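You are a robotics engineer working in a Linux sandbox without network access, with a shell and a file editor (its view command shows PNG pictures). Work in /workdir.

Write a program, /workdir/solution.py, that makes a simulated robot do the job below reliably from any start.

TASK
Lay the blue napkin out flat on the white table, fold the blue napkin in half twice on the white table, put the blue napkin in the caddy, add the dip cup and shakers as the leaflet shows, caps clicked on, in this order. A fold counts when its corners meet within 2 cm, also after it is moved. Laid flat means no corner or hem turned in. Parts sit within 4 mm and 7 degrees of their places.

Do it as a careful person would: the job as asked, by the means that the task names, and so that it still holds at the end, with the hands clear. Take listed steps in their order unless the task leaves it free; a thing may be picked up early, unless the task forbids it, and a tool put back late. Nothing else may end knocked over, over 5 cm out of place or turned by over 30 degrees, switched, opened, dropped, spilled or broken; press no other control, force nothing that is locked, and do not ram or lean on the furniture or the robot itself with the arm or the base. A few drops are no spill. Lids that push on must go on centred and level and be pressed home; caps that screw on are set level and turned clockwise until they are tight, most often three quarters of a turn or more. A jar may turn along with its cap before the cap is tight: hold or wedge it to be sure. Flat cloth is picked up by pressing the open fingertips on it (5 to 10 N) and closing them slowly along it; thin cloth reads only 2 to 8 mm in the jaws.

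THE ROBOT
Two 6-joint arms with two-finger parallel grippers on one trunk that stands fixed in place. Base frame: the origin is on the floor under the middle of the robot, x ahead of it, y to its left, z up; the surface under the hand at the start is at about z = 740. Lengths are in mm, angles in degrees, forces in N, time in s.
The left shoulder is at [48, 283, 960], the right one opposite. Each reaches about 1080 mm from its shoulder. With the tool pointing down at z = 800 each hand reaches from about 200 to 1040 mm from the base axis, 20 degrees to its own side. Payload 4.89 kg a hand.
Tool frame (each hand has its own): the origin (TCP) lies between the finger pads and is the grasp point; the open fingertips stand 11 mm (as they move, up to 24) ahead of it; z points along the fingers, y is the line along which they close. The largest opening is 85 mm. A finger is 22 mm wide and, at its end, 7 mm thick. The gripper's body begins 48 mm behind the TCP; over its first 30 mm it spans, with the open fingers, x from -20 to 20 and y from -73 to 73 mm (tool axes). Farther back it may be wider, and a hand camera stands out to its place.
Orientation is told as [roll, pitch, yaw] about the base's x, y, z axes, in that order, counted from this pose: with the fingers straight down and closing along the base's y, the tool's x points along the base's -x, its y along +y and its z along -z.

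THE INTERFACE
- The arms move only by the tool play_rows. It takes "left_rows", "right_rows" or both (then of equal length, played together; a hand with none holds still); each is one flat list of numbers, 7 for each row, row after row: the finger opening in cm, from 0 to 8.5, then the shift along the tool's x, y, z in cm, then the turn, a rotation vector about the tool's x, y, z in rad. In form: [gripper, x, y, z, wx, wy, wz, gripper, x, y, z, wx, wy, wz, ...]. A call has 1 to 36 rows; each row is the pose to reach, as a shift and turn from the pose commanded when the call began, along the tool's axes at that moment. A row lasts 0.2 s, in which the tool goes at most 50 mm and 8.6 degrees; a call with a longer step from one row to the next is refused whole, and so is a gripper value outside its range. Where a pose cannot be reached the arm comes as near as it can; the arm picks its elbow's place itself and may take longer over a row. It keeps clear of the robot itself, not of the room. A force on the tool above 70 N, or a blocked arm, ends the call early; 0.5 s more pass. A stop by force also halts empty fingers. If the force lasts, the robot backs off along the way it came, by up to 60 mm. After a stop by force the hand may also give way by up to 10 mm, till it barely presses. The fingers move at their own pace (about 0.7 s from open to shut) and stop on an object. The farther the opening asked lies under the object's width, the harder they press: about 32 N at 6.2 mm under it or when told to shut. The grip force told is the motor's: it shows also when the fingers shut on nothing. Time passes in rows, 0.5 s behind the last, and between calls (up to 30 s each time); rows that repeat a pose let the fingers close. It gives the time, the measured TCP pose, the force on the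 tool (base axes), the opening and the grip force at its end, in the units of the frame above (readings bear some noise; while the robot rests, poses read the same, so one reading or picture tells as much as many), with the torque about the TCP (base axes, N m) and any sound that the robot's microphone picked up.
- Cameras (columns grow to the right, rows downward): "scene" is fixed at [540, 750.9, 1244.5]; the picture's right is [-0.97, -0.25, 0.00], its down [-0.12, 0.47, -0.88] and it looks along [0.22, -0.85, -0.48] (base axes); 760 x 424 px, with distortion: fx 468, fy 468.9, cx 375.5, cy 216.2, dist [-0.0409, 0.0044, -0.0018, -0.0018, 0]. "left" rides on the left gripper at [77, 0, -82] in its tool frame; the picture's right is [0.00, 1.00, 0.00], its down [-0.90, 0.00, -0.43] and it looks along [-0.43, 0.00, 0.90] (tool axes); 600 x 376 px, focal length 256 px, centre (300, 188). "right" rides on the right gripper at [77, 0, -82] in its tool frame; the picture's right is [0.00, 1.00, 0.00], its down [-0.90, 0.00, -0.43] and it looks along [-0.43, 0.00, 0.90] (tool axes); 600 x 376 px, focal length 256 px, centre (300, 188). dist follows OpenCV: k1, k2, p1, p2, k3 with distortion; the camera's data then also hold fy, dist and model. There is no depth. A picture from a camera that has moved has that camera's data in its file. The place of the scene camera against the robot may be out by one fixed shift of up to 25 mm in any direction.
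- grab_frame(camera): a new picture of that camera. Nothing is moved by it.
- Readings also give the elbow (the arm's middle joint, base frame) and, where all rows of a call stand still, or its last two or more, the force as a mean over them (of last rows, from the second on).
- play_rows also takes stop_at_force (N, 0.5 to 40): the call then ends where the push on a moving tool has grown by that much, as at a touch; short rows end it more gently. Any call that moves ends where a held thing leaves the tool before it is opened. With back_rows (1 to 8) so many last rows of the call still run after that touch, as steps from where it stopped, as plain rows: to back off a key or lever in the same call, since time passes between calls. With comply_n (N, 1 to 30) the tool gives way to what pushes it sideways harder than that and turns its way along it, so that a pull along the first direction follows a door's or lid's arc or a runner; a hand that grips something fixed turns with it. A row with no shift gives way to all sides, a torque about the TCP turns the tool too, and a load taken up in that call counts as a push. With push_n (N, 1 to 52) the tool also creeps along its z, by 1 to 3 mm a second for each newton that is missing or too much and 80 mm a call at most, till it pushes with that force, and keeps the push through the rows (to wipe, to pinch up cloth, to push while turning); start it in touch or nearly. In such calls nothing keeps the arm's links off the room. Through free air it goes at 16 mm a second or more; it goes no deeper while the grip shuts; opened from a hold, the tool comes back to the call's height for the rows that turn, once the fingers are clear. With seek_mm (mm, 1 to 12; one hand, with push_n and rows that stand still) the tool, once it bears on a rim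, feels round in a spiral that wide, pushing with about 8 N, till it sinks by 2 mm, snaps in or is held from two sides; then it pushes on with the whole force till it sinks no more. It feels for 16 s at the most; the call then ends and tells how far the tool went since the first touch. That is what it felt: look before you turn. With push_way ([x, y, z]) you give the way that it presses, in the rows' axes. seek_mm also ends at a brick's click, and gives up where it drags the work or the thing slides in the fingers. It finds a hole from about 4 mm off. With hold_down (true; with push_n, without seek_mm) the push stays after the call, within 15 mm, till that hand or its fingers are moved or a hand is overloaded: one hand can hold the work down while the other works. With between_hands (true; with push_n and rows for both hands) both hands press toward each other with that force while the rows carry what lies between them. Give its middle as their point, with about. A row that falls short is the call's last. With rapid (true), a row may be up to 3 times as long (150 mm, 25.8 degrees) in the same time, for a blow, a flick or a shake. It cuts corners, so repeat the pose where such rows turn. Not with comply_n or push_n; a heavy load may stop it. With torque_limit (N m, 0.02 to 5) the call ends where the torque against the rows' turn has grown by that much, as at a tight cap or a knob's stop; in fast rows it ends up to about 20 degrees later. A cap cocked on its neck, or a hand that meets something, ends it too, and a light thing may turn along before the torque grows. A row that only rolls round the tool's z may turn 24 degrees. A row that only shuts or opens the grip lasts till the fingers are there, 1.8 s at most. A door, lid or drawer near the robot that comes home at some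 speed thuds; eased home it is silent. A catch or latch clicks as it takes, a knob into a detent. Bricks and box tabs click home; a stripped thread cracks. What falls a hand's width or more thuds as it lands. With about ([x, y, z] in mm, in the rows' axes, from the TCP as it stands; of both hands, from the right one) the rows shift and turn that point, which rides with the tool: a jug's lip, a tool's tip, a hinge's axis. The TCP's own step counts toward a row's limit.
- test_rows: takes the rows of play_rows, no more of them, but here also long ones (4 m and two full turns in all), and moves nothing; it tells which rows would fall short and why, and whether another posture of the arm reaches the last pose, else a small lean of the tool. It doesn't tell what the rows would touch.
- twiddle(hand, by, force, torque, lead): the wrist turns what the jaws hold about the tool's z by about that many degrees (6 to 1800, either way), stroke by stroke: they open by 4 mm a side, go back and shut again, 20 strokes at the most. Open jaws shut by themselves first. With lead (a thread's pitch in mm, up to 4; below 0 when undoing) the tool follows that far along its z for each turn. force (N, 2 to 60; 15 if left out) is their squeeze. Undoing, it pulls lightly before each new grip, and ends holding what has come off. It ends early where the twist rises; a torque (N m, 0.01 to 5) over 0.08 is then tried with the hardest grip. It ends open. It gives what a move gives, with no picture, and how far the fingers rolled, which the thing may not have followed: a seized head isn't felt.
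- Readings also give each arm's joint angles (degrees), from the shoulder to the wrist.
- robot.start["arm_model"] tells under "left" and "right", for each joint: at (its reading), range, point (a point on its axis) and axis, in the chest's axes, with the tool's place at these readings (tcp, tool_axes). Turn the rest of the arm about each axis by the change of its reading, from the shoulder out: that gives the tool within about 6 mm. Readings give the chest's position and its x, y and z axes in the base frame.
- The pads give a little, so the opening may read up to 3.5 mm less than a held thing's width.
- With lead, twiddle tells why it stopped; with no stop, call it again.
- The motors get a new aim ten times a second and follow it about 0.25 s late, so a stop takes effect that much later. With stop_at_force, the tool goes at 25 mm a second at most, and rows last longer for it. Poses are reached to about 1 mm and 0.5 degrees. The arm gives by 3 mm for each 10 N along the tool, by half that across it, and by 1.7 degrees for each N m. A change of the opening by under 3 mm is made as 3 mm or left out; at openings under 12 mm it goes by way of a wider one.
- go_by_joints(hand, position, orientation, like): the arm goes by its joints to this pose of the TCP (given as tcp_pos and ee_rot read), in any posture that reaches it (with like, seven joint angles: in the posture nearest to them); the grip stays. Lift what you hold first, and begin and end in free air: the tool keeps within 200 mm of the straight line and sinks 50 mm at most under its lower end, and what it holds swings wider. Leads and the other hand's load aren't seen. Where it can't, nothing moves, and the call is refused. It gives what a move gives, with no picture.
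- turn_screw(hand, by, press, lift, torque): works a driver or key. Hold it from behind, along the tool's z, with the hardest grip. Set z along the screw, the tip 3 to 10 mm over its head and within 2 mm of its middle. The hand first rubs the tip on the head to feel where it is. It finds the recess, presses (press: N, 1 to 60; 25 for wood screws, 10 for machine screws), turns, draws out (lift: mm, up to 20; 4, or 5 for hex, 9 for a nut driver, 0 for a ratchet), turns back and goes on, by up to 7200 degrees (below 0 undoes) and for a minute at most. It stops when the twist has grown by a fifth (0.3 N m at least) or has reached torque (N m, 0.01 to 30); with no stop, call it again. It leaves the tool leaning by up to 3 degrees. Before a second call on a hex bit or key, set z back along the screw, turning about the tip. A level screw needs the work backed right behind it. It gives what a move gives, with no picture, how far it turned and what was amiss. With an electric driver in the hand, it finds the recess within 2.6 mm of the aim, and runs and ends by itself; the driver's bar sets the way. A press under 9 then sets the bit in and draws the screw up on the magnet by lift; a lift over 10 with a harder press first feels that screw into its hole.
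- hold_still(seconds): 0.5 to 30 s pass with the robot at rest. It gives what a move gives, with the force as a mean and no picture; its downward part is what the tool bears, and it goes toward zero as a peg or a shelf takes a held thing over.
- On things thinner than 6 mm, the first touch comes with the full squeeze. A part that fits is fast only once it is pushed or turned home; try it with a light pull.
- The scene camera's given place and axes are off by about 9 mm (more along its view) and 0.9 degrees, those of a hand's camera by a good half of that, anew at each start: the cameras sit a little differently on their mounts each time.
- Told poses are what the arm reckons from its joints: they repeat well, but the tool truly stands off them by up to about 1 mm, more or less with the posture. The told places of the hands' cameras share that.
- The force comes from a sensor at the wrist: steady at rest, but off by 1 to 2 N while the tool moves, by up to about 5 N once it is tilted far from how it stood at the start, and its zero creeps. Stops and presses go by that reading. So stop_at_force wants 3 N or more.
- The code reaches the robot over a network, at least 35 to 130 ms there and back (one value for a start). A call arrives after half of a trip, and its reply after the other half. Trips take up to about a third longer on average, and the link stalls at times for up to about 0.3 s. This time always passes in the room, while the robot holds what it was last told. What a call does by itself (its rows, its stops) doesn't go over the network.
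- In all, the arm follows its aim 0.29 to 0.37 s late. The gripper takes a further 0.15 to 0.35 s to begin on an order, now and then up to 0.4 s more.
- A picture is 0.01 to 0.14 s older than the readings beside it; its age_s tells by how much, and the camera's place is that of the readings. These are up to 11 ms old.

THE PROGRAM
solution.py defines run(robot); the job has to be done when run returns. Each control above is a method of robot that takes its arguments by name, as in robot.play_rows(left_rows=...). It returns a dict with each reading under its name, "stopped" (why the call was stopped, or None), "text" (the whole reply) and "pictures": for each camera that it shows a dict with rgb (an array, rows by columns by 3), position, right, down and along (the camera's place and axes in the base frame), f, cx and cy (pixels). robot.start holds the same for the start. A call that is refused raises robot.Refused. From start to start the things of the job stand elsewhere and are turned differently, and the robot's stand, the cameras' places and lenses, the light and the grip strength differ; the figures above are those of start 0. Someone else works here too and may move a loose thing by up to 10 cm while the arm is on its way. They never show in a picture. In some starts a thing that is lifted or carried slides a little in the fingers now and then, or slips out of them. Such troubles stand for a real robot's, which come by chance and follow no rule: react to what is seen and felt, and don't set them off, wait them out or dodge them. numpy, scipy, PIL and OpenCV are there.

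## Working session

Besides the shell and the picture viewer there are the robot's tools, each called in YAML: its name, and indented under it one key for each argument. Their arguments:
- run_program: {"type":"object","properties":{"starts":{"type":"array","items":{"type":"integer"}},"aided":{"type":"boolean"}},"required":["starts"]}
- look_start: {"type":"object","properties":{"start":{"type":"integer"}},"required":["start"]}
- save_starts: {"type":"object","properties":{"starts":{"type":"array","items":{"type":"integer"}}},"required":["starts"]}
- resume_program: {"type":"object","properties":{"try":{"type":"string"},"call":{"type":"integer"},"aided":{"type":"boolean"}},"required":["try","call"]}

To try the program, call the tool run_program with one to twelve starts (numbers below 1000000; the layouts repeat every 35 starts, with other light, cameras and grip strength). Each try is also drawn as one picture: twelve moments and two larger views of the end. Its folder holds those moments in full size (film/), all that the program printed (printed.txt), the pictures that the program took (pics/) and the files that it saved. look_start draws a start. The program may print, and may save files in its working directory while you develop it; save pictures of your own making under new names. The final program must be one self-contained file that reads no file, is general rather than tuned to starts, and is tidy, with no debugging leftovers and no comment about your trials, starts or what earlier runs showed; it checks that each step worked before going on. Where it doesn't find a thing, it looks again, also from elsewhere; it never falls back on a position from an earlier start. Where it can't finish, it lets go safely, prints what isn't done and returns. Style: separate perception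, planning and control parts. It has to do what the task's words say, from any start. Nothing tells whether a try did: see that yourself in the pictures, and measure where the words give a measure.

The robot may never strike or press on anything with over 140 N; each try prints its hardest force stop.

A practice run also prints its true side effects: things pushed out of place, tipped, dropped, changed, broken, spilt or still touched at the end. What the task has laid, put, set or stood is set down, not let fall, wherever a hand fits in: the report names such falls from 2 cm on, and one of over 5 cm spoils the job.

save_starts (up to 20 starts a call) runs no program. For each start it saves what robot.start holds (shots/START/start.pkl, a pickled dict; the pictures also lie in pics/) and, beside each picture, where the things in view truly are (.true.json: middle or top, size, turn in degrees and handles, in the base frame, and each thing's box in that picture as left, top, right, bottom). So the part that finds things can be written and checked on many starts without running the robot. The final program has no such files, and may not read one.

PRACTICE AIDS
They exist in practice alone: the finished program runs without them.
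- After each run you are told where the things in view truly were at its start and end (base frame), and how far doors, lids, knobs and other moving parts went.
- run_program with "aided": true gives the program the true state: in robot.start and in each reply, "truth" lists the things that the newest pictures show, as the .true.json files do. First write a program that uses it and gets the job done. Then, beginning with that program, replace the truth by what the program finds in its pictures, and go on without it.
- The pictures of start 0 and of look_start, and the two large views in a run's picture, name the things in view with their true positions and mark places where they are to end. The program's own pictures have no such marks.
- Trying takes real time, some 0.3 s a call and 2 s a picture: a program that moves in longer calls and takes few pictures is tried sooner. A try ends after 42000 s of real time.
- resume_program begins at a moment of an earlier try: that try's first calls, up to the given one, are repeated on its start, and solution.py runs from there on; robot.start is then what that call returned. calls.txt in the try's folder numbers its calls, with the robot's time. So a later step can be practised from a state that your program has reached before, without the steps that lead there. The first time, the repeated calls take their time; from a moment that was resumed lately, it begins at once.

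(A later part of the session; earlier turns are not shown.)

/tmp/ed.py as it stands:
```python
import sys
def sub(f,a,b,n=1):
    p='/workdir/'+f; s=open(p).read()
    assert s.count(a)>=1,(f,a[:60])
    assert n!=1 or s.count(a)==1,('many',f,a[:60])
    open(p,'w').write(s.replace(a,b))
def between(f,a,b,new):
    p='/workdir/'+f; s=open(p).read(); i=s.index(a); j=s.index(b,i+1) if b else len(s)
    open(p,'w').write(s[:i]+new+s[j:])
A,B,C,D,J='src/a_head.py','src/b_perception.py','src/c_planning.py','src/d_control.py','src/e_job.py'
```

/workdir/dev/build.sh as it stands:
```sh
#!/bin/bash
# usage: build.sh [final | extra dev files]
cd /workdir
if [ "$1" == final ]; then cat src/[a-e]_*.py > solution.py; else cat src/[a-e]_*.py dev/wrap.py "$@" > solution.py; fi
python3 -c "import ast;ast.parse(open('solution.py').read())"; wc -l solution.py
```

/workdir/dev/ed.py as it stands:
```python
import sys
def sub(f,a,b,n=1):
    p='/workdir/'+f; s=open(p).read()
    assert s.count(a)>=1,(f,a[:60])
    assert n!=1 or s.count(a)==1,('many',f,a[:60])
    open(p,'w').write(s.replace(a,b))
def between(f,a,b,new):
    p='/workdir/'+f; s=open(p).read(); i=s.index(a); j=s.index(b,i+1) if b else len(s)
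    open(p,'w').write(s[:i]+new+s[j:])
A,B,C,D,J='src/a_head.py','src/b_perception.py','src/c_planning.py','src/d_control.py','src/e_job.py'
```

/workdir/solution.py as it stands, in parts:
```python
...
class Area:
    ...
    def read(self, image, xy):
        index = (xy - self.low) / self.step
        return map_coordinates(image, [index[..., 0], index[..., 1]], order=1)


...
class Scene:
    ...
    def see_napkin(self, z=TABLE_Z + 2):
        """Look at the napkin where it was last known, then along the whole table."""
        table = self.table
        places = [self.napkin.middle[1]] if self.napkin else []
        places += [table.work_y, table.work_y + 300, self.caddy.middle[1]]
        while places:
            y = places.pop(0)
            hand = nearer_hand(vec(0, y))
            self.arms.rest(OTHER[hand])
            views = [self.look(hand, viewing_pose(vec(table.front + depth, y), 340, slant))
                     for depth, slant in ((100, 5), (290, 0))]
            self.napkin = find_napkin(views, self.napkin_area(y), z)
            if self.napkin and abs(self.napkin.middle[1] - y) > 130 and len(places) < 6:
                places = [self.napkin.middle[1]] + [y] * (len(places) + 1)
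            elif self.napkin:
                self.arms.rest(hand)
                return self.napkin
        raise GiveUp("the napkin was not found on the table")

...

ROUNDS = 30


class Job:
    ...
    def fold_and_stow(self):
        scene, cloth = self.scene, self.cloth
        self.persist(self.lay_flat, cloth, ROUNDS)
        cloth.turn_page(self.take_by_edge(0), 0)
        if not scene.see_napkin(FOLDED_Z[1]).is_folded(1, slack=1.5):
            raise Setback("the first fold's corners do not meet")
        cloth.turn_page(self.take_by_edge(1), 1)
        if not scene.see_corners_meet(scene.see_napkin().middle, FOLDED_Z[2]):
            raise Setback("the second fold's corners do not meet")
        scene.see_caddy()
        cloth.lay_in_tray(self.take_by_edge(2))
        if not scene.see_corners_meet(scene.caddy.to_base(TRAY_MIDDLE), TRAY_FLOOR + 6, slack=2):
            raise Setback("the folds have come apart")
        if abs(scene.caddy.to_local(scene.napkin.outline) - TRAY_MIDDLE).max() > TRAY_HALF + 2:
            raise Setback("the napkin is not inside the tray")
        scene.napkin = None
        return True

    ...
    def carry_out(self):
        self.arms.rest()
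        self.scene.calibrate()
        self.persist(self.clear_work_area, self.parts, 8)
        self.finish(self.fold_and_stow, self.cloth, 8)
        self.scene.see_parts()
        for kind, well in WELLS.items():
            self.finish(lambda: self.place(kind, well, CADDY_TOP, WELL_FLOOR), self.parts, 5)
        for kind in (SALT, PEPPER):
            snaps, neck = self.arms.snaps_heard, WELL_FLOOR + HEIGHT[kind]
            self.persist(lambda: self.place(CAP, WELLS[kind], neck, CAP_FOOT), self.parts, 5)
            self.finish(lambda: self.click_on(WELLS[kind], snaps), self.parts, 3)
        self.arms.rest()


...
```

View /workdir/dev/a.jpg

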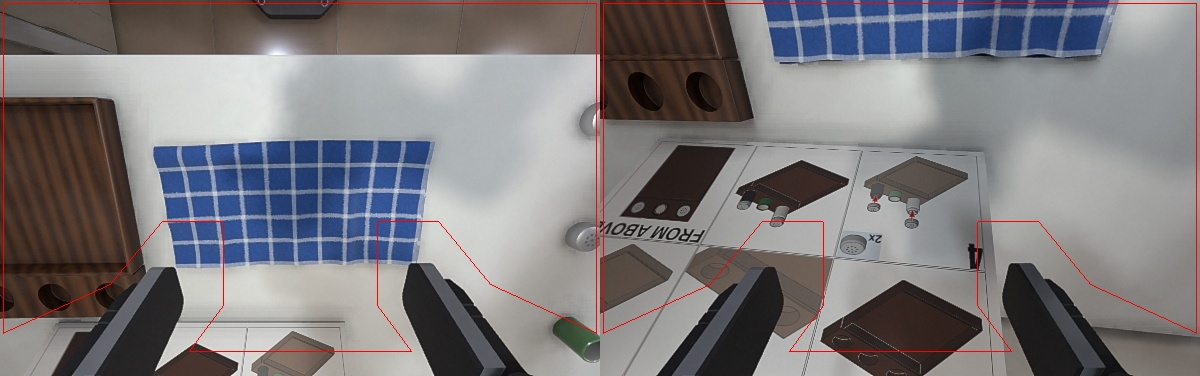

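```bash
cd /workdir; python3 - <<'E'
exec(open('/workdir/dev/ed.py').read())
sub(D,'for depth, slant in ((100, 5), (290, 0))]','for depth, slant in ((100, 5), (195, 0), (290, 0))]')
sub(J,'ROUNDS = 30\n','SPREADING_ROUNDS = 30\nFOLDING_TRIES = 12\n')
sub(J,'cloth, ROUNDS)','cloth, SPREADING_ROUNDS)')
sub(J,'self.fold_and_stow, self.cloth, 8)','self.fold_and_stow, self.cloth, FOLDING_TRIES)')
E
dev/build.sh final; python3 dev/un.py; cp -r src dev/src_075; cp solution.py dev/solution_075.py
```

```text
1940 solution.py
unused []
undefined set()
```

run_program:
  starts: [274,275,276,277,278,279,280,281,282,283,284,296]

```text
start 274: the program ran to its end; ended at 1116 s after 549 calls; force stops 0; side effects: none; picture: runs/075_start274/film.png
truly, at the start (base frame, mm): blue napkin middle [850.0, 237.0, 759.0], its own corners [[769.0, 282.0, 741.0], [774.0, 185.0, 760.0], [954.0, 246.0, 741.0], [939.0, 307.0, 741.0]], 22% lying open; white table top [820.0, -55.0, 740.0], turned 0.0 degrees; caddy top [657.0, -365.0, 745.0], turned -90.0 degrees; salt shaker middle [767.0, 353.0, 775.0], turned -129.0 degrees; pepper shaker middle [623.0, 349.0, 775.0], turned -4.0 degrees; dip cup middle [712.0, 111.0, 762.0], turned -9.0 degrees; shaker cap middle [561.0, 455.0, 748.0], turned 79.0 degrees; shaker cap middle [630.0, 246.0, 748.0], turned 1.0 degrees; caddy middle [689.0, -365.0, 754.0], turned -90.0 degrees; caddy leaflet middle [985.0, -146.0, 873.0], turned -87.0 degrees
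truly, at the end (base frame, mm): blue napkin middle [654.0, -364.0, 748.0], its own corners [[574.0, -441.0, 748.0], [577.0, -447.0, 748.0], [578.0, -447.0, 751.0], [575.0, -442.0, 747.0]], 26% lying open; white table top [820.0, -55.0, 740.0], turned 0.0 degrees; caddy top [657.0, -365.0, 745.0], turned -90.0 degrees; salt shaker middle [797.0, -292.0, 783.0], turned -129.0 degrees; pepper shaker middle [797.0, -440.0, 783.0], turned -9.0 degrees; dip cup middle [798.0, -365.0, 770.0], turned -3.0 degrees; shaker cap middle [797.0, -440.0, 816.0], turned 79.0 degrees; shaker cap middle [797.0, -292.0, 816.0], turned 3.0 degrees; caddy middle [689.0, -365.0, 754.0], turned -90.0 degrees
done: the napkin folded in the caddy
done: the dip cup seated
done: the salt shaker seated
done: the pepper shaker seated
done: the cap on the salt shaker
done: the cap on the pepper shaker

start 275: the program ran to its end; ended at 1115 s after 558 calls; force stops 0; side effects: none; picture: runs/075_start275/film.png
truly, at the start (base frame, mm): blue napkin middle [856.0, 215.0, 757.0], its own corners [[769.0, 270.0, 741.0], [764.0, 172.0, 749.0], [953.0, 227.0, 741.0], [931.0, 311.0, 741.0]], 23% lying open; white table top [820.0, -55.0, 740.0], turned 0.0 degrees; caddy top [657.0, -365.0, 745.0], turned -90.0 degrees; salt shaker middle [676.0, 42.0, 775.0], turned -88.0 degrees; pepper shaker middle [656.0, 410.0, 775.0], turned -115.0 degrees; dip cup middle [564.0, 221.0, 762.0], turned 8.0 degrees; shaker cap middle [714.0, 309.0, 748.0], turned 143.0 degrees; shaker cap middle [612.0, 140.0, 748.0], turned 12.0 degrees; caddy middle [689.0, -365.0, 754.0], turned -90.0 degrees
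truly, at the end (base frame, mm): blue napkin middle [656.0, -367.0, 748.0], its own corners [[579.0, -448.0, 748.0], [575.0, -442.0, 748.0], [575.0, -443.0, 750.0], [578.0, -443.0, 751.0]], 26% lying open; white table top [820.0, -55.0, 740.0], turned 0.0 degrees; caddy top [657.0, -365.0, 745.0], turned -90.0 degrees; salt shaker middle [798.0, -292.0, 783.0], turned -88.0 degrees; pepper shaker middle [797.0, -440.0, 783.0], turned -115.0 degrees; dip cup middle [797.0, -365.0, 770.0], turned 8.0 degrees; shaker cap middle [798.0, -292.0, 816.0], turned 136.0 degrees; shaker cap middle [797.0, -440.0, 816.0], turned 11.0 degrees; caddy middle [689.0, -365.0, 754.0], turned -90.0 degrees
done: the napkin folded in the caddy
done: the dip cup seated
done: the salt shaker seated
done: the pepper shaker seated
done: the cap on the salt shaker
done: the cap on the pepper shaker

start 276: the program ran to its end; ended at 1404 s after 703 calls; force stops 0; side effects: none; picture: runs/075_start276/film.png
truly, at the start (base frame, mm): blue napkin middle [849.0, 117.0, 756.0], its own corners [[755.0, 172.0, 741.0], [761.0, 80.0, 756.0], [922.0, 51.0, 741.0], [872.0, 218.0, 741.0]], 26% lying open; white table top [820.0, -155.0, 740.0], turned 0.0 degrees; caddy top [657.0, -465.0, 745.0], turned -90.0 degrees; salt shaker middle [695.0, 255.0, 775.0], turned -107.0 degrees; pepper shaker middle [687.0, 183.0, 775.0], turned 160.0 degrees; dip cup middle [695.0, -22.0, 762.0], turned -18.0 degrees; shaker cap middle [574.0, 228.0, 748.0], turned 27.0 degrees; shaker cap middle [640.0, 91.0, 748.0], turned -9.0 degrees; caddy middle [689.0, -465.0, 754.0], turned -90.0 degrees
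truly, at the end (base frame, mm): blue napkin middle [657.0, -466.0, 748.0], its own corners [[577.0, -545.0, 747.0], [577.0, -547.0, 752.0], [579.0, -548.0, 753.0], [580.0, -547.0, 746.0]], 26% lying open; white table top [820.0, -155.0, 740.0], turned 0.0 degrees; caddy top [657.0, -465.0, 745.0], turned -90.0 degrees; salt shaker middle [798.0, -392.0, 783.0], turned -107.0 degrees; pepper shaker middle [798.0, -539.0, 783.0], turned 160.0 degrees; dip cup middle [797.0, -464.0, 770.0], turned -18.0 degrees; shaker cap middle [798.0, -392.0, 816.0], turned 27.0 degrees; shaker cap middle [798.0, -539.0, 816.0], turned -9.0 degrees; caddy middle [689.0, -465.0, 754.0], turned -90.0 degrees
trying again: the second fold's corners do not meet
done: the napkin folded in the caddy
done: the dip cup seated
done: the salt shaker seated
done: the pepper shaker seated
done: the cap on the salt shaker
done: the cap on the pepper shaker

start 277: the program ran to its end; ended at 1136 s after 571 calls; force stops 0; side effects: none; picture: runs/075_start277/film.png
truly, at the start (base frame, mm): blue napkin middle [845.0, 236.0, 759.0], its own corners [[761.0, 290.0, 741.0], [733.0, 201.0, 750.0], [912.0, 183.0, 741.0], [893.0, 331.0, 741.0]], 24% lying open; white table top [820.0, -55.0, 740.0], turned 0.0 degrees; caddy top [657.0, -365.0, 745.0], turned -90.0 degrees; salt shaker middle [575.0, 215.0, 775.0], turned -52.0 degrees; pepper shaker middle [559.0, 335.0, 775.0], turned -168.0 degrees; dip cup middle [604.0, 139.0, 762.0], turned 154.0 degrees; shaker cap middle [692.0, 187.0, 748.0], turned -78.0 degrees; shaker cap middle [638.0, 431.0, 748.0], turned -155.0 degrees; caddy middle [689.0, -365.0, 754.0], turned -90.0 degrees; caddy leaflet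 middle [963.0, -95.0, 873.0], turned -86.0 degrees
truly, at the end (base frame, mm): blue napkin middle [659.0, -368.0, 748.0], its own corners [[588.0, -453.0, 746.0], [582.0, -450.0, 755.0], [577.0, -450.0, 750.0], [585.0, -450.0, 746.0]], 26% lying open; white table top [820.0, -55.0, 740.0], turned 0.0 degrees; caddy top [657.0, -365.0, 745.0], turned -90.0 degrees; salt shaker middle [798.0, -290.0, 783.0], turned -52.0 degrees; pepper shaker middle [798.0, -439.0, 783.0], turned -169.0 degrees; dip cup middle [797.0, -365.0, 770.0], turned 154.0 degrees; shaker cap middle [798.0, -290.0, 816.0], turned -78.0 degrees; shaker cap middle [798.0, -439.0, 816.0], turned -156.0 degrees; caddy middle [689.0, -365.0, 754.0], turned -90.0 degrees
trying again: the salt shaker is not in the fingers
done: the napkin folded in the caddy
done: the dip cup seated
done: the salt shaker seated
done: the pepper shaker seated
done: the cap on the salt shaker
done: the cap on the pepper shaker

start 278: the program ran to its end; ended at 1426 s after 670 calls; force stops 0; side effects: none; picture: runs/075_start278/film.png
truly, at the start (base frame, mm): blue napkin middle [853.0, 256.0, 759.0], its own corners [[758.0, 303.0, 741.0], [763.0, 209.0, 747.0], [891.0, 307.0, 773.0], [908.0, 357.0, 741.0]], 19% lying open; white table top [820.0, -55.0, 740.0], turned 0.0 degrees; caddy top [657.0, -365.0, 745.0], turned -90.0 degrees; salt shaker middle [569.0, 280.0, 775.0], turned 154.0 degrees; pepper shaker middle [745.0, 329.0, 775.0], turned -38.0 degrees; dip cup middle [653.0, 452.0, 762.0], turned 21.0 degrees; shaker cap middle [561.0, 101.0, 748.0], turned 101.0 degrees; shaker cap middle [666.0, 188.0, 748.0], turned 103.0 degrees; caddy middle [689.0, -365.0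, 754.0], turned -90.0 degrees
truly, at the end (base frame, mm): blue napkin middle [660.0, -365.0, 748.0], its own corners [[577.0, -445.0, 752.0], [575.0, -442.0, 746.0], [576.0, -438.0, 746.0], [577.0, -439.0, 746.0]], 25% lying open; white table top [820.0, -55.0, 740.0], turned 0.0 degrees; caddy top [657.0, -365.0, 745.0], turned -90.0 degrees; salt shaker middle [798.0, -291.0, 783.0], turned 155.0 degrees; pepper shaker middle [798.0, -439.0, 783.0], turned -38.0 degrees; dip cup middle [797.0, -364.0, 770.0], turned 20.0 degrees; shaker cap middle [798.0, -439.0, 816.0], turned 100.0 degrees; shaker cap middle [798.0, -291.0, 816.0], turned 108.0 degrees; caddy middle [689.0, -365.0, 754.0], turned -90.0 degrees
trying again: the shaker cap is not in the fingers
trying again: the right hand pinched no cloth
done: the napkin folded in the caddy
done: the dip cup seated
done: the salt shaker seated
done: the pepper shaker seated
done: the cap on the salt shaker
done: the cap on the pepper shaker

start 279: the program ran to its end; ended at 4384 s after 2100 calls; force stops 0; side effects: none; picture: runs/075_start279/film.png
truly, at the start (base frame, mm): blue napkin middle [846.0, 382.0, 759.0], its own corners [[720.0, 398.0, 741.0], [763.0, 318.0, 766.0], [948.0, 364.0, 741.0], [846.0, 492.0, 741.0]], 29% lying open; white table top [820.0, 45.0, 740.0], turned 0.0 degrees; caddy top [657.0, -265.0, 745.0], turned -90.0 degrees; salt shaker middle [564.0, 271.0, 775.0], turned -88.0 degrees; pepper shaker middle [557.0, 454.0, 775.0], turned -64.0 degrees; dip cup middle [651.0, 345.0, 762.0], turned -50.0 degrees; shaker cap middle [693.0, 542.0, 748.0], turned 9.0 degrees; shaker cap middle [747.0, 413.0, 748.0], turned -114.0 degrees; caddy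 middle [689.0, -265.0, 754.0], turned -90.0 degrees; caddy leaflet middle [983.0, -90.0, 873.0], turned -80.0 degrees
truly, at the end (base frame, mm): blue napkin middle [655.0, -262.0, 748.0], its own corners [[578.0, -183.0, 746.0], [574.0, -185.0, 757.0], [574.0, -185.0, 750.0], [573.0, -186.0, 746.0]], 25% lying open; pepper shaker middle [798.0, -339.0, 783.0], turned -65.0 degrees; dip cup middle [797.0, -264.0, 770.0], turned -50.0 degrees; shaker cap middle [798.0, -339.0, 816.0], turned 10.0 degrees; shaker cap middle [798.0, -190.0, 816.0], turned -120.0 degrees; caddy middle [689.0, -265.0, 754.0], turned -90.0 degrees
trying again: the napkin rumpled as it slid
trying again: the folds have come apart
trying again: the second fold's corners do not meet
trying again: the folds have come apart
trying again: the napkin rumpled as it slid
trying again: the napkin rumpled as it slid
done: the napkin folded in the caddy
done: the dip cup seated
done: the salt shaker seated
done: the pepper shaker seated
done: the cap on the salt shaker
done: the cap on the pepper shaker

start 280: the program ran to its end; ended at 2142 s after 1005 calls; force stops 0; side effects: none; picture: runs/075_start280/film.png
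truly, at the start (base frame, mm): blue napkin middle [830.0, 210.0, 758.0], its own corners [[736.0, 257.0, 741.0], [730.0, 156.0, 755.0], [926.0, 158.0, 741.0], [888.0, 310.0, 741.0]], 26% lying open; white table top [820.0, -55.0, 740.0], turned 0.0 degrees; caddy top [657.0, -365.0, 745.0], turned -90.0 degrees; salt shaker middle [685.0, 131.0, 775.0], turned -175.0 degrees; pepper shaker middle [832.0, 334.0, 775.0], turned -172.0 degrees; dip cup middle [674.0, 42.0, 762.0], turned -76.0 degrees; shaker cap middle [569.0, 213.0, 748.0], turned 74.0 degrees; shaker cap middle [610.0, 312.0, 748.0], turned -175.0 degrees; caddy middle [689.0, -365.0, 754.0], turned -90.0 degrees
truly, at the end (base frame, mm): blue napkin middle [660.0, -369.0, 748.0], its own corners [[579.0, -447.0, 747.0], [588.0, -451.0, 747.0], [586.0, -449.0, 747.0], [579.0, -451.0, 746.0]], 25% lying open; white table top [820.0, -55.0, 740.0], turned 0.0 degrees; caddy top [657.0, -365.0, 745.0], turned -90.0 degrees; salt shaker middle [798.0, -292.0, 783.0], turned -175.0 degrees; pepper shaker middle [798.0, -439.0, 783.0], turned -171.0 degrees; dip cup middle [797.0, -364.0, 770.0], turned -76.0 degrees; shaker cap middle [798.0, -439.0, 816.0], turned 74.0 degrees; shaker cap middle [798.0, -292.0, 816.0], turned -169.0 degrees; caddy middle [689.0, -365.0, 754.0], turned -90.0 degrees
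trying again: the second fold's corners do not meet
trying again: the left hand pinched no cloth
trying again: stopped in row 12 (left hand): the held thing left the tool; the commanded pose is now the measured one
trying again: the napkin was lost while it was dragged out
done: the napkin folded in the caddy
trying again: the dip cup is not in the fingers
done: the dip cup seated
done: the salt shaker seated
done: the pepper shaker seated
done: the cap on the salt shaker
done: the cap on the pepper shaker

start 281: the program ran to its end; ended at 1185 s after 602 calls; force stops 0; side effects: none; picture: runs/075_start281/film.png
truly, at the start (base frame, mm): blue napkin middle [853.0, 216.0, 759.0], its own corners [[776.0, 277.0, 741.0], [765.0, 182.0, 750.0], [962.0, 191.0, 740.0], [926.0, 299.0, 741.0]], 26% lying open; white table top [820.0, -55.0, 740.0], turned 0.0 degrees; caddy top [657.0, -365.0, 745.0], turned -90.0 degrees; salt shaker middle [682.0, 108.0, 775.0], turned 131.0 degrees; pepper shaker middle [728.0, 316.0, 775.0], turned 37.0 degrees; dip cup middle [650.0, 433.0, 762.0], turned -139.0 degrees; shaker cap middle [815.0, 425.0, 748.0], turned 132.0 degrees; shaker cap middle [568.0, 144.0, 748.0], turned 160.0 degrees; caddy middle [689.0, -365.0, 754.0], turned -90.0 degrees; caddy leaflet middle [1011.0, -127.0, 873.0], turned -90.0 degrees
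truly, at the end (base frame, mm): blue napkin middle [656.0, -365.0, 748.0], its own corners [[575.0, -447.0, 751.0], [578.0, -442.0, 751.0], [576.0, -443.0, 750.0], [577.0, -445.0, 750.0]], 25% lying open; white table top [820.0, -55.0, 740.0], turned 0.0 degrees; caddy top [657.0, -365.0, 745.0], turned -90.0 degrees; salt shaker middle [797.0, -291.0, 783.0], turned 131.0 degrees; pepper shaker middle [798.0, -440.0, 783.0], turned 36.0 degrees; dip cup middle [797.0, -364.0, 770.0], turned -141.0 degrees; shaker cap middle [798.0, -440.0, 816.0], turned 135.0 degrees; shaker cap middle [797.0, -291.0, 816.0], turned 157.0 degrees; caddy middle [689.0, -365.0, 754.0], turned -90.0 degrees
done: the napkin folded in the caddy
trying again: the dip cup is not in the fingers
trying again: the dip cup did not go in
done: the dip cup seated
done: the salt shaker seated
done: the pepper shaker seated
trying again: stopped in row 29 (right hand): the held thing left the tool; the commanded pose is now the measured one
done: the cap on the salt shaker
done: the cap on the pepper shaker

start 282: the program ran to its end; ended at 1090 s after 539 calls; force stops 0; side effects: none; picture: runs/075_start282/film.png
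truly, at the start (base frame, mm): blue napkin middle [868.0, 221.0, 757.0], its own corners [[763.0, 277.0, 741.0], [793.0, 165.0, 759.0], [965.0, 184.0, 741.0], [921.0, 322.0, 741.0]], 23% lying open; white table top [820.0, -55.0, 740.0], turned 0.0 degrees; caddy top [657.0, -365.0, 745.0], turned -90.0 degrees; salt shaker middle [717.0, 418.0, 775.0], turned -77.0 degrees; pepper shaker middle [587.0, 121.0, 775.0], turned 119.0 degrees; dip cup middle [563.0, 305.0, 762.0], turned -79.0 degrees; shaker cap middle [681.0, 334.0, 748.0], turned 22.0 degrees; shaker cap middle [766.0, 302.0, 748.0], turned 172.0 degrees; caddy middle [689.0, -365.0, 754.0], turned -90.0 degrees
truly, at the end (base frame, mm): blue napkin middle [657.0, -365.0, 748.0], its own corners [[574.0, -448.0, 746.0], [576.0, -438.0, 746.0], [587.0, -447.0, 746.0], [577.0, -447.0, 749.0]], 26% lying open; white table top [820.0, -55.0, 740.0], turned 0.0 degrees; caddy top [657.0, -365.0, 745.0], turned -90.0 degrees; salt shaker middle [798.0, -290.0, 783.0], turned -78.0 degrees; pepper shaker middle [798.0, -440.0, 783.0], turned 118.0 degrees; dip cup middle [797.0, -364.0, 770.0], turned -80.0 degrees; shaker cap middle [798.0, -440.0, 816.0], turned 22.0 degrees; shaker cap middle [798.0, -290.0, 816.0], turned 168.0 degrees; caddy middle [689.0, -365.0, 754.0], turned -90.0 degrees
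done: the napkin folded in the caddy
done: the dip cup seated
done: the salt shaker seated
done: the pepper shaker seated
done: the cap on the salt shaker
done: the cap on the pepper shaker

start 283: the program ran to its end; ended at 1694 s after 822 calls; force stops 0; side effects: none; picture: runs/075_start283/film.png
truly, at the start (base frame, mm): blue napkin middle [796.0, 136.0, 757.0], its own corners [[706.0, 178.0, 741.0], [705.0, 79.0, 752.0], [851.0, 62.0, 741.0], [832.0, 231.0, 741.0]], 25% lying open; white table top [820.0, -105.0, 740.0], turned 0.0 degrees; caddy top [657.0, -415.0, 745.0], turned -90.0 degrees; salt shaker middle [846.0, 278.0, 775.0], turned 5.0 degrees; pepper shaker middle [553.0, 413.0, 775.0], turned 178.0 degrees; dip cup middle [670.0, 398.0, 762.0], turned -56.0 degrees; shaker cap middle [578.0, 220.0, 748.0], turned -108.0 degrees; shaker cap middle [607.0, 93.0, 748.0], turned 56.0 degrees; caddy leaflet middle [964.0, -237.0, 873.0], turned -84.0 degrees; caddy middle [689.0, -415.0, 754.0], turned -90.0 degrees
truly, at the end (base frame, mm): blue napkin middle [657.0, -412.0, 748.0], its own corners [[576.0, -496.0, 746.0], [572.0, -490.0, 746.0], [571.0, -480.0, 751.0], [575.0, -478.0, 746.0]], 25% lying open; white table top [820.0, -105.0, 740.0], turned 0.0 degrees; caddy top [657.0, -415.0, 745.0], turned -90.0 degrees; salt shaker middle [797.0, -341.0, 783.0], turned 5.0 degrees; pepper shaker middle [797.0, -489.0, 783.0], turned 174.0 degrees; dip cup middle [797.0, -415.0, 770.0], turned -55.0 degrees; shaker cap middle [797.0, -489.0, 816.0], turned -108.0 degrees; shaker cap middle [797.0, -341.0, 816.0], turned 56.0 degrees; caddy middle [689.0, -415.0, 754.0], turned -90.0 degrees
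trying again: the second fold's corners do not meet
done: the napkin folded in the caddy
done: the dip cup seated
done: the salt shaker seated
trying again: the pepper shaker is not in the fingers
done: the pepper shaker seated
done: the cap on the salt shaker
done: the cap on the pepper shaker

start 284: the program ran to its end; ended at 1055 s after 515 calls; force stops 1, the hardest at 70 N; side effects: none; picture: runs/075_start284/film.png
truly, at the start (base frame, mm): blue napkin middle [769.0, 245.0, 760.0], its own corners [[667.0, 291.0, 741.0], [673.0, 195.0, 748.0], [815.0, 308.0, 775.0], [853.0, 332.0, 741.0]], 21% lying open; white table top [820.0, -55.0, 740.0], turned 0.0 degrees; caddy top [657.0, -365.0, 745.0], turned -90.0 degrees; salt shaker middle [583.0, 75.0, 775.0], turned 165.0 degrees; pepper shaker middle [588.0, 328.0, 775.0], turned 148.0 degrees; dip cup middle [655.0, 320.0, 762.0], turned -180.0 degrees; shaker cap middle [732.0, 464.0, 748.0], turned -46.0 degrees; shaker cap middle [730.0, 302.0, 748.0], turned 9.0 degrees; caddy middle [689.0, -365.0, 754.0], turned -90.0 degrees; caddy leaflet middle [997.0, -128.0, 873.0], turned -90.0 degrees
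truly, at the end (base frame, mm): blue napkin middle [656.0, -362.0, 747.0], its own corners [[574.0, -438.0, 747.0], [573.0, -435.0, 746.0], [578.0, -444.0, 749.0], [576.0, -444.0, 748.0]], 26% lying open; white table top [820.0, -55.0, 740.0], turned 0.0 degrees; caddy top [657.0, -365.0, 745.0], turned -90.0 degrees; salt shaker middle [797.0, -291.0, 783.0], turned 165.0 degrees; pepper shaker middle [798.0, -440.0, 783.0], turned 148.0 degrees; dip cup middle [796.0, -365.0, 770.0], turned 179.0 degrees; shaker cap middle [798.0, -440.0, 816.0], turned -46.0 degrees; shaker cap middle [797.0, -291.0, 816.0], turned 10.0 degrees; caddy middle [689.0, -365.0, 754.0], turned -90.0 degrees
done: the napkin folded in the caddy
done: the dip cup seated
done: the salt shaker seated
done: the pepper shaker seated
done: the cap on the salt shaker
done: the cap on the pepper shaker

start 296: the program ran to its end; ended at 1721 s after 852 calls; force stops 0; side effects: none; picture: runs/075_start296/film.png
truly, at the start (base frame, mm): blue napkin middle [798.0, 276.0, 760.0], its own corners [[702.0, 318.0, 741.0], [736.0, 210.0, 742.0], [832.0, 316.0, 781.0], [831.0, 375.0, 741.0]], 21% lying open; white table top [820.0, -5.0, 740.0], turned 0.0 degrees; caddy top [657.0, -315.0, 745.0], turned -90.0 degrees; salt shaker middle [629.0, 223.0, 775.0], turned -9.0 degrees; pepper shaker middle [655.0, 430.0, 775.0], turned -70.0 degrees; dip cup middle [880.0, 410.0, 762.0], turned 117.0 degrees; shaker cap middle [656.0, 329.0, 748.0], turned 29.0 degrees; shaker cap middle [727.0, 389.0, 748.0], turned 155.0 degrees; caddy middle [689.0, -315.0, 754.0], turned -90.0 degrees; caddy leaflet middle [955.0, -138.0, 873.0], turned -91.0 degrees
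truly, at the end (base frame, mm): blue napkin middle [655.0, -314.0, 748.0], its own corners [[571.0, -238.0, 747.0], [577.0, -236.0, 746.0], [580.0, -231.0, 746.0], [576.0, -235.0, 747.0]], 26% lying open; white table top [820.0, -5.0, 740.0], turned 0.0 degrees; caddy top [657.0, -315.0, 745.0], turned -90.0 degrees; salt shaker middle [798.0, -241.0, 783.0], turned -12.0 degrees; pepper shaker middle [798.0, -389.0, 783.0], turned -71.0 degrees; dip cup middle [797.0, -314.0, 770.0], turned 125.0 degrees; shaker cap middle [798.0, -241.0, 816.0], turned 29.0 degrees; shaker cap middle [798.0, -389.0, 816.0], turned 155.0 degrees; caddy middle [689.0, -315.0, 754.0], turned -90.0 degrees
trying again: the folds have come apart
done: the napkin folded in the caddy
done: the dip cup seated
trying again: the salt shaker is not in the fingers
done: the salt shaker seated
done: the pepper shaker seated
done: the cap on the salt shaker
done: the cap on the pepper shaker
```

```bash
cd /workdir && cmp solution.py dev/solution_075.py && wc -l solution.py && ls runs | tail -15 && cat runs/075_start284/printed.txt | tail -60
```

```text
1940 solution.py
074_start254
074_start258
074_start261
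075_start274
075_start275
075_start276
075_start277
075_start278
075_start279
075_start280
075_start281
075_start282
075_start283
075_start284
075_start296
done: the napkin folded in the caddy
done: the dip cup seated
done: the salt shaker seated
done: the pepper shaker seated
done: the cap on the salt shaker
done: the cap on the pepper shaker
```

View /workdir/runs/075_start284/film.png

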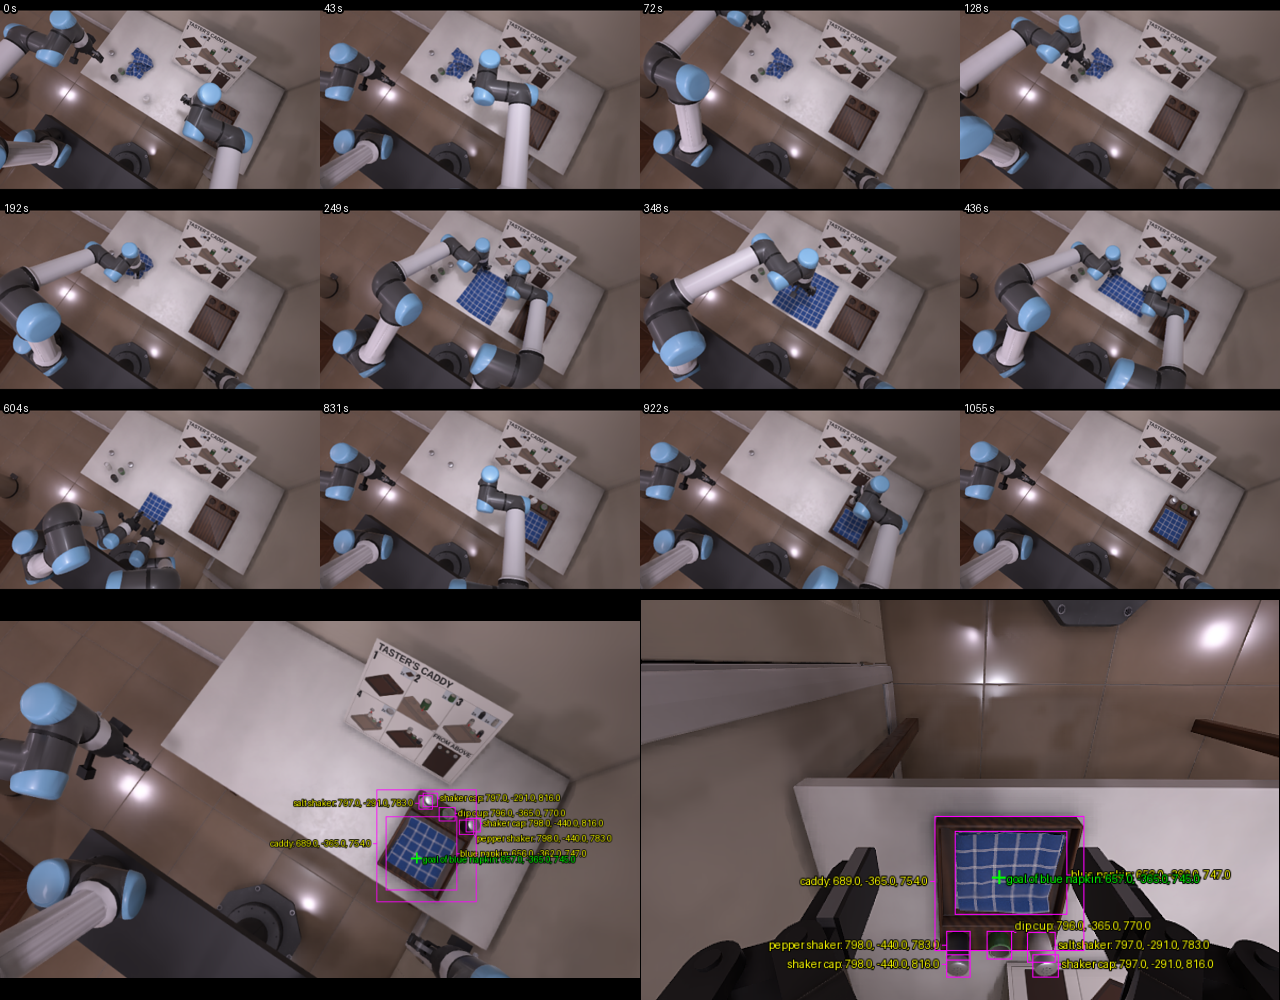

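View /workdir/runs/075_start279/film.png

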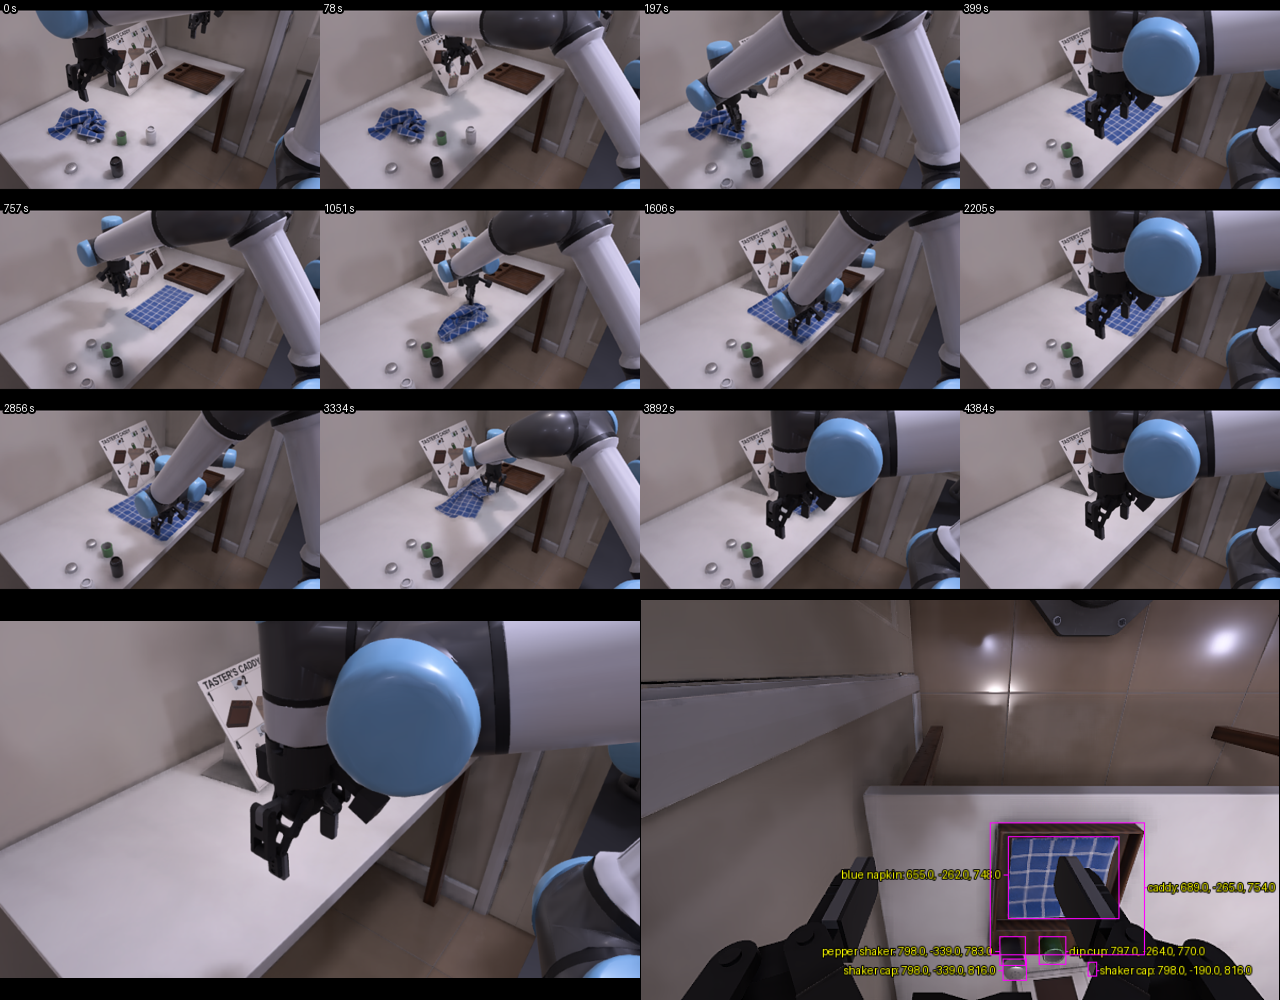

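```bash
cd /workdir && ls runs/075_start284 && grep -n -i -E "stop|force" runs/075_start284/calls.txt | grep -v stop_at_force | head -20; echo ---; sed -n 1,12p runs/075_start284/calls.txt | cut -c1-220; echo ---; ls runs/075_start279/pics | tail -12; cat runs/075_start279/printed.txt
```

```text
calls.txt
film
film.png
pics
printed.txt
solution.py
---
1 2.8 s play_rows
2 5.4 s play_rows
3 5.5 s grab_frame
4 9.2 s play_rows
5 9.3 s grab_frame
6 13.0 s play_rows
7 13.1 s grab_frame
8 16.8 s play_rows
9 16.9 s grab_frame
10 19.9 s play_rows
11 20.1 s grab_frame
12 24.9 s play_rows
---
964_left.json
964_left.png
966_left.json
966_left.png
968_left.json
968_left.png
983_left.json
983_left.png
985_left.json
985_left.png
987_left.json
987_left.png
trying again: the napkin rumpled as it slid
trying again: the folds have come apart
trying again: the second fold's corners do not meet
trying again: the folds have come apart
trying again: the napkin rumpled as it slid
trying again: the napkin rumpled as it slid
done: the napkin folded in the caddy
done: the dip cup seated
done: the salt shaker seated
done: the pepper shaker seated
done: the cap on the salt shaker
done: the cap on the pepper shaker
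```

```bash
cd /workdir && grep -n -E "open\(|imread|imwrite|np\.load|pickle|truth|import " solution.py; grep -n -i -E "start [0-9]|trial|debug|TODO" solution.py; python -m pyflakes solution.py 2>/dev/null | head
```

```text
6:import itertools
7:from collections import Counter
8:from contextlib import suppress
9:from dataclasses import dataclass, replace
11:import cv2
12:import numpy as np
13:from scipy.ndimage import map_coordinates, maximum_filter1d, uniform_filter1d
14:from scipy.optimize import least_squares
15:from scipy.spatial.transform import Rotation
609:    def is_open(self):
1815:        while scene.napkin.is_open():
```

```bash
cd /workdir && ls runs/075_start279/pics | grep png | sort -n | tail -8; ls runs/075_start279/film; f=$(ls runs/075_start279/pics | grep right.png | sort -n | tail -4); python - <<EOF
from PIL import Image
fs="""$f""".split()
ims=[Image.open('runs/075_start279/pics/'+x).convert('RGB') for x in fs]
W=Image.new('RGB',(1200,752))
for i,m in enumerate(ims): W.paste(m,((i%2)*600,(i//2)*376))
W.save('/tmp/last279.png')
EOF
```

```text
2162_right.png
2164_right.png
2166_right.png
2168_right.png
2170_right.png
2172_right.png
2174_right.png
2176_right.png
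00_0s.png
01_78s.png
02_197s.png
03_399s.png
04_757s.png
05_1051s.png
06_1606s.png
07_2205s.png
08_2856s.png
09_3334s.png
10_3892s.png
11_4384s.png
```

View /tmp/last279.png

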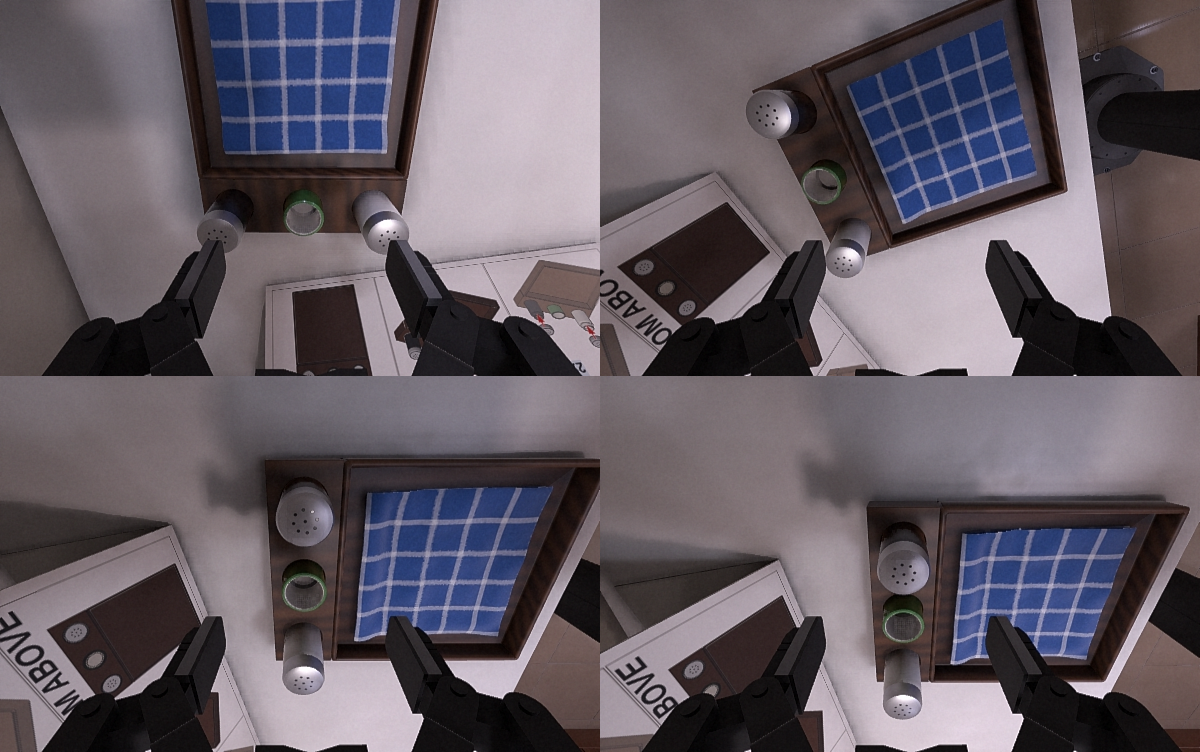

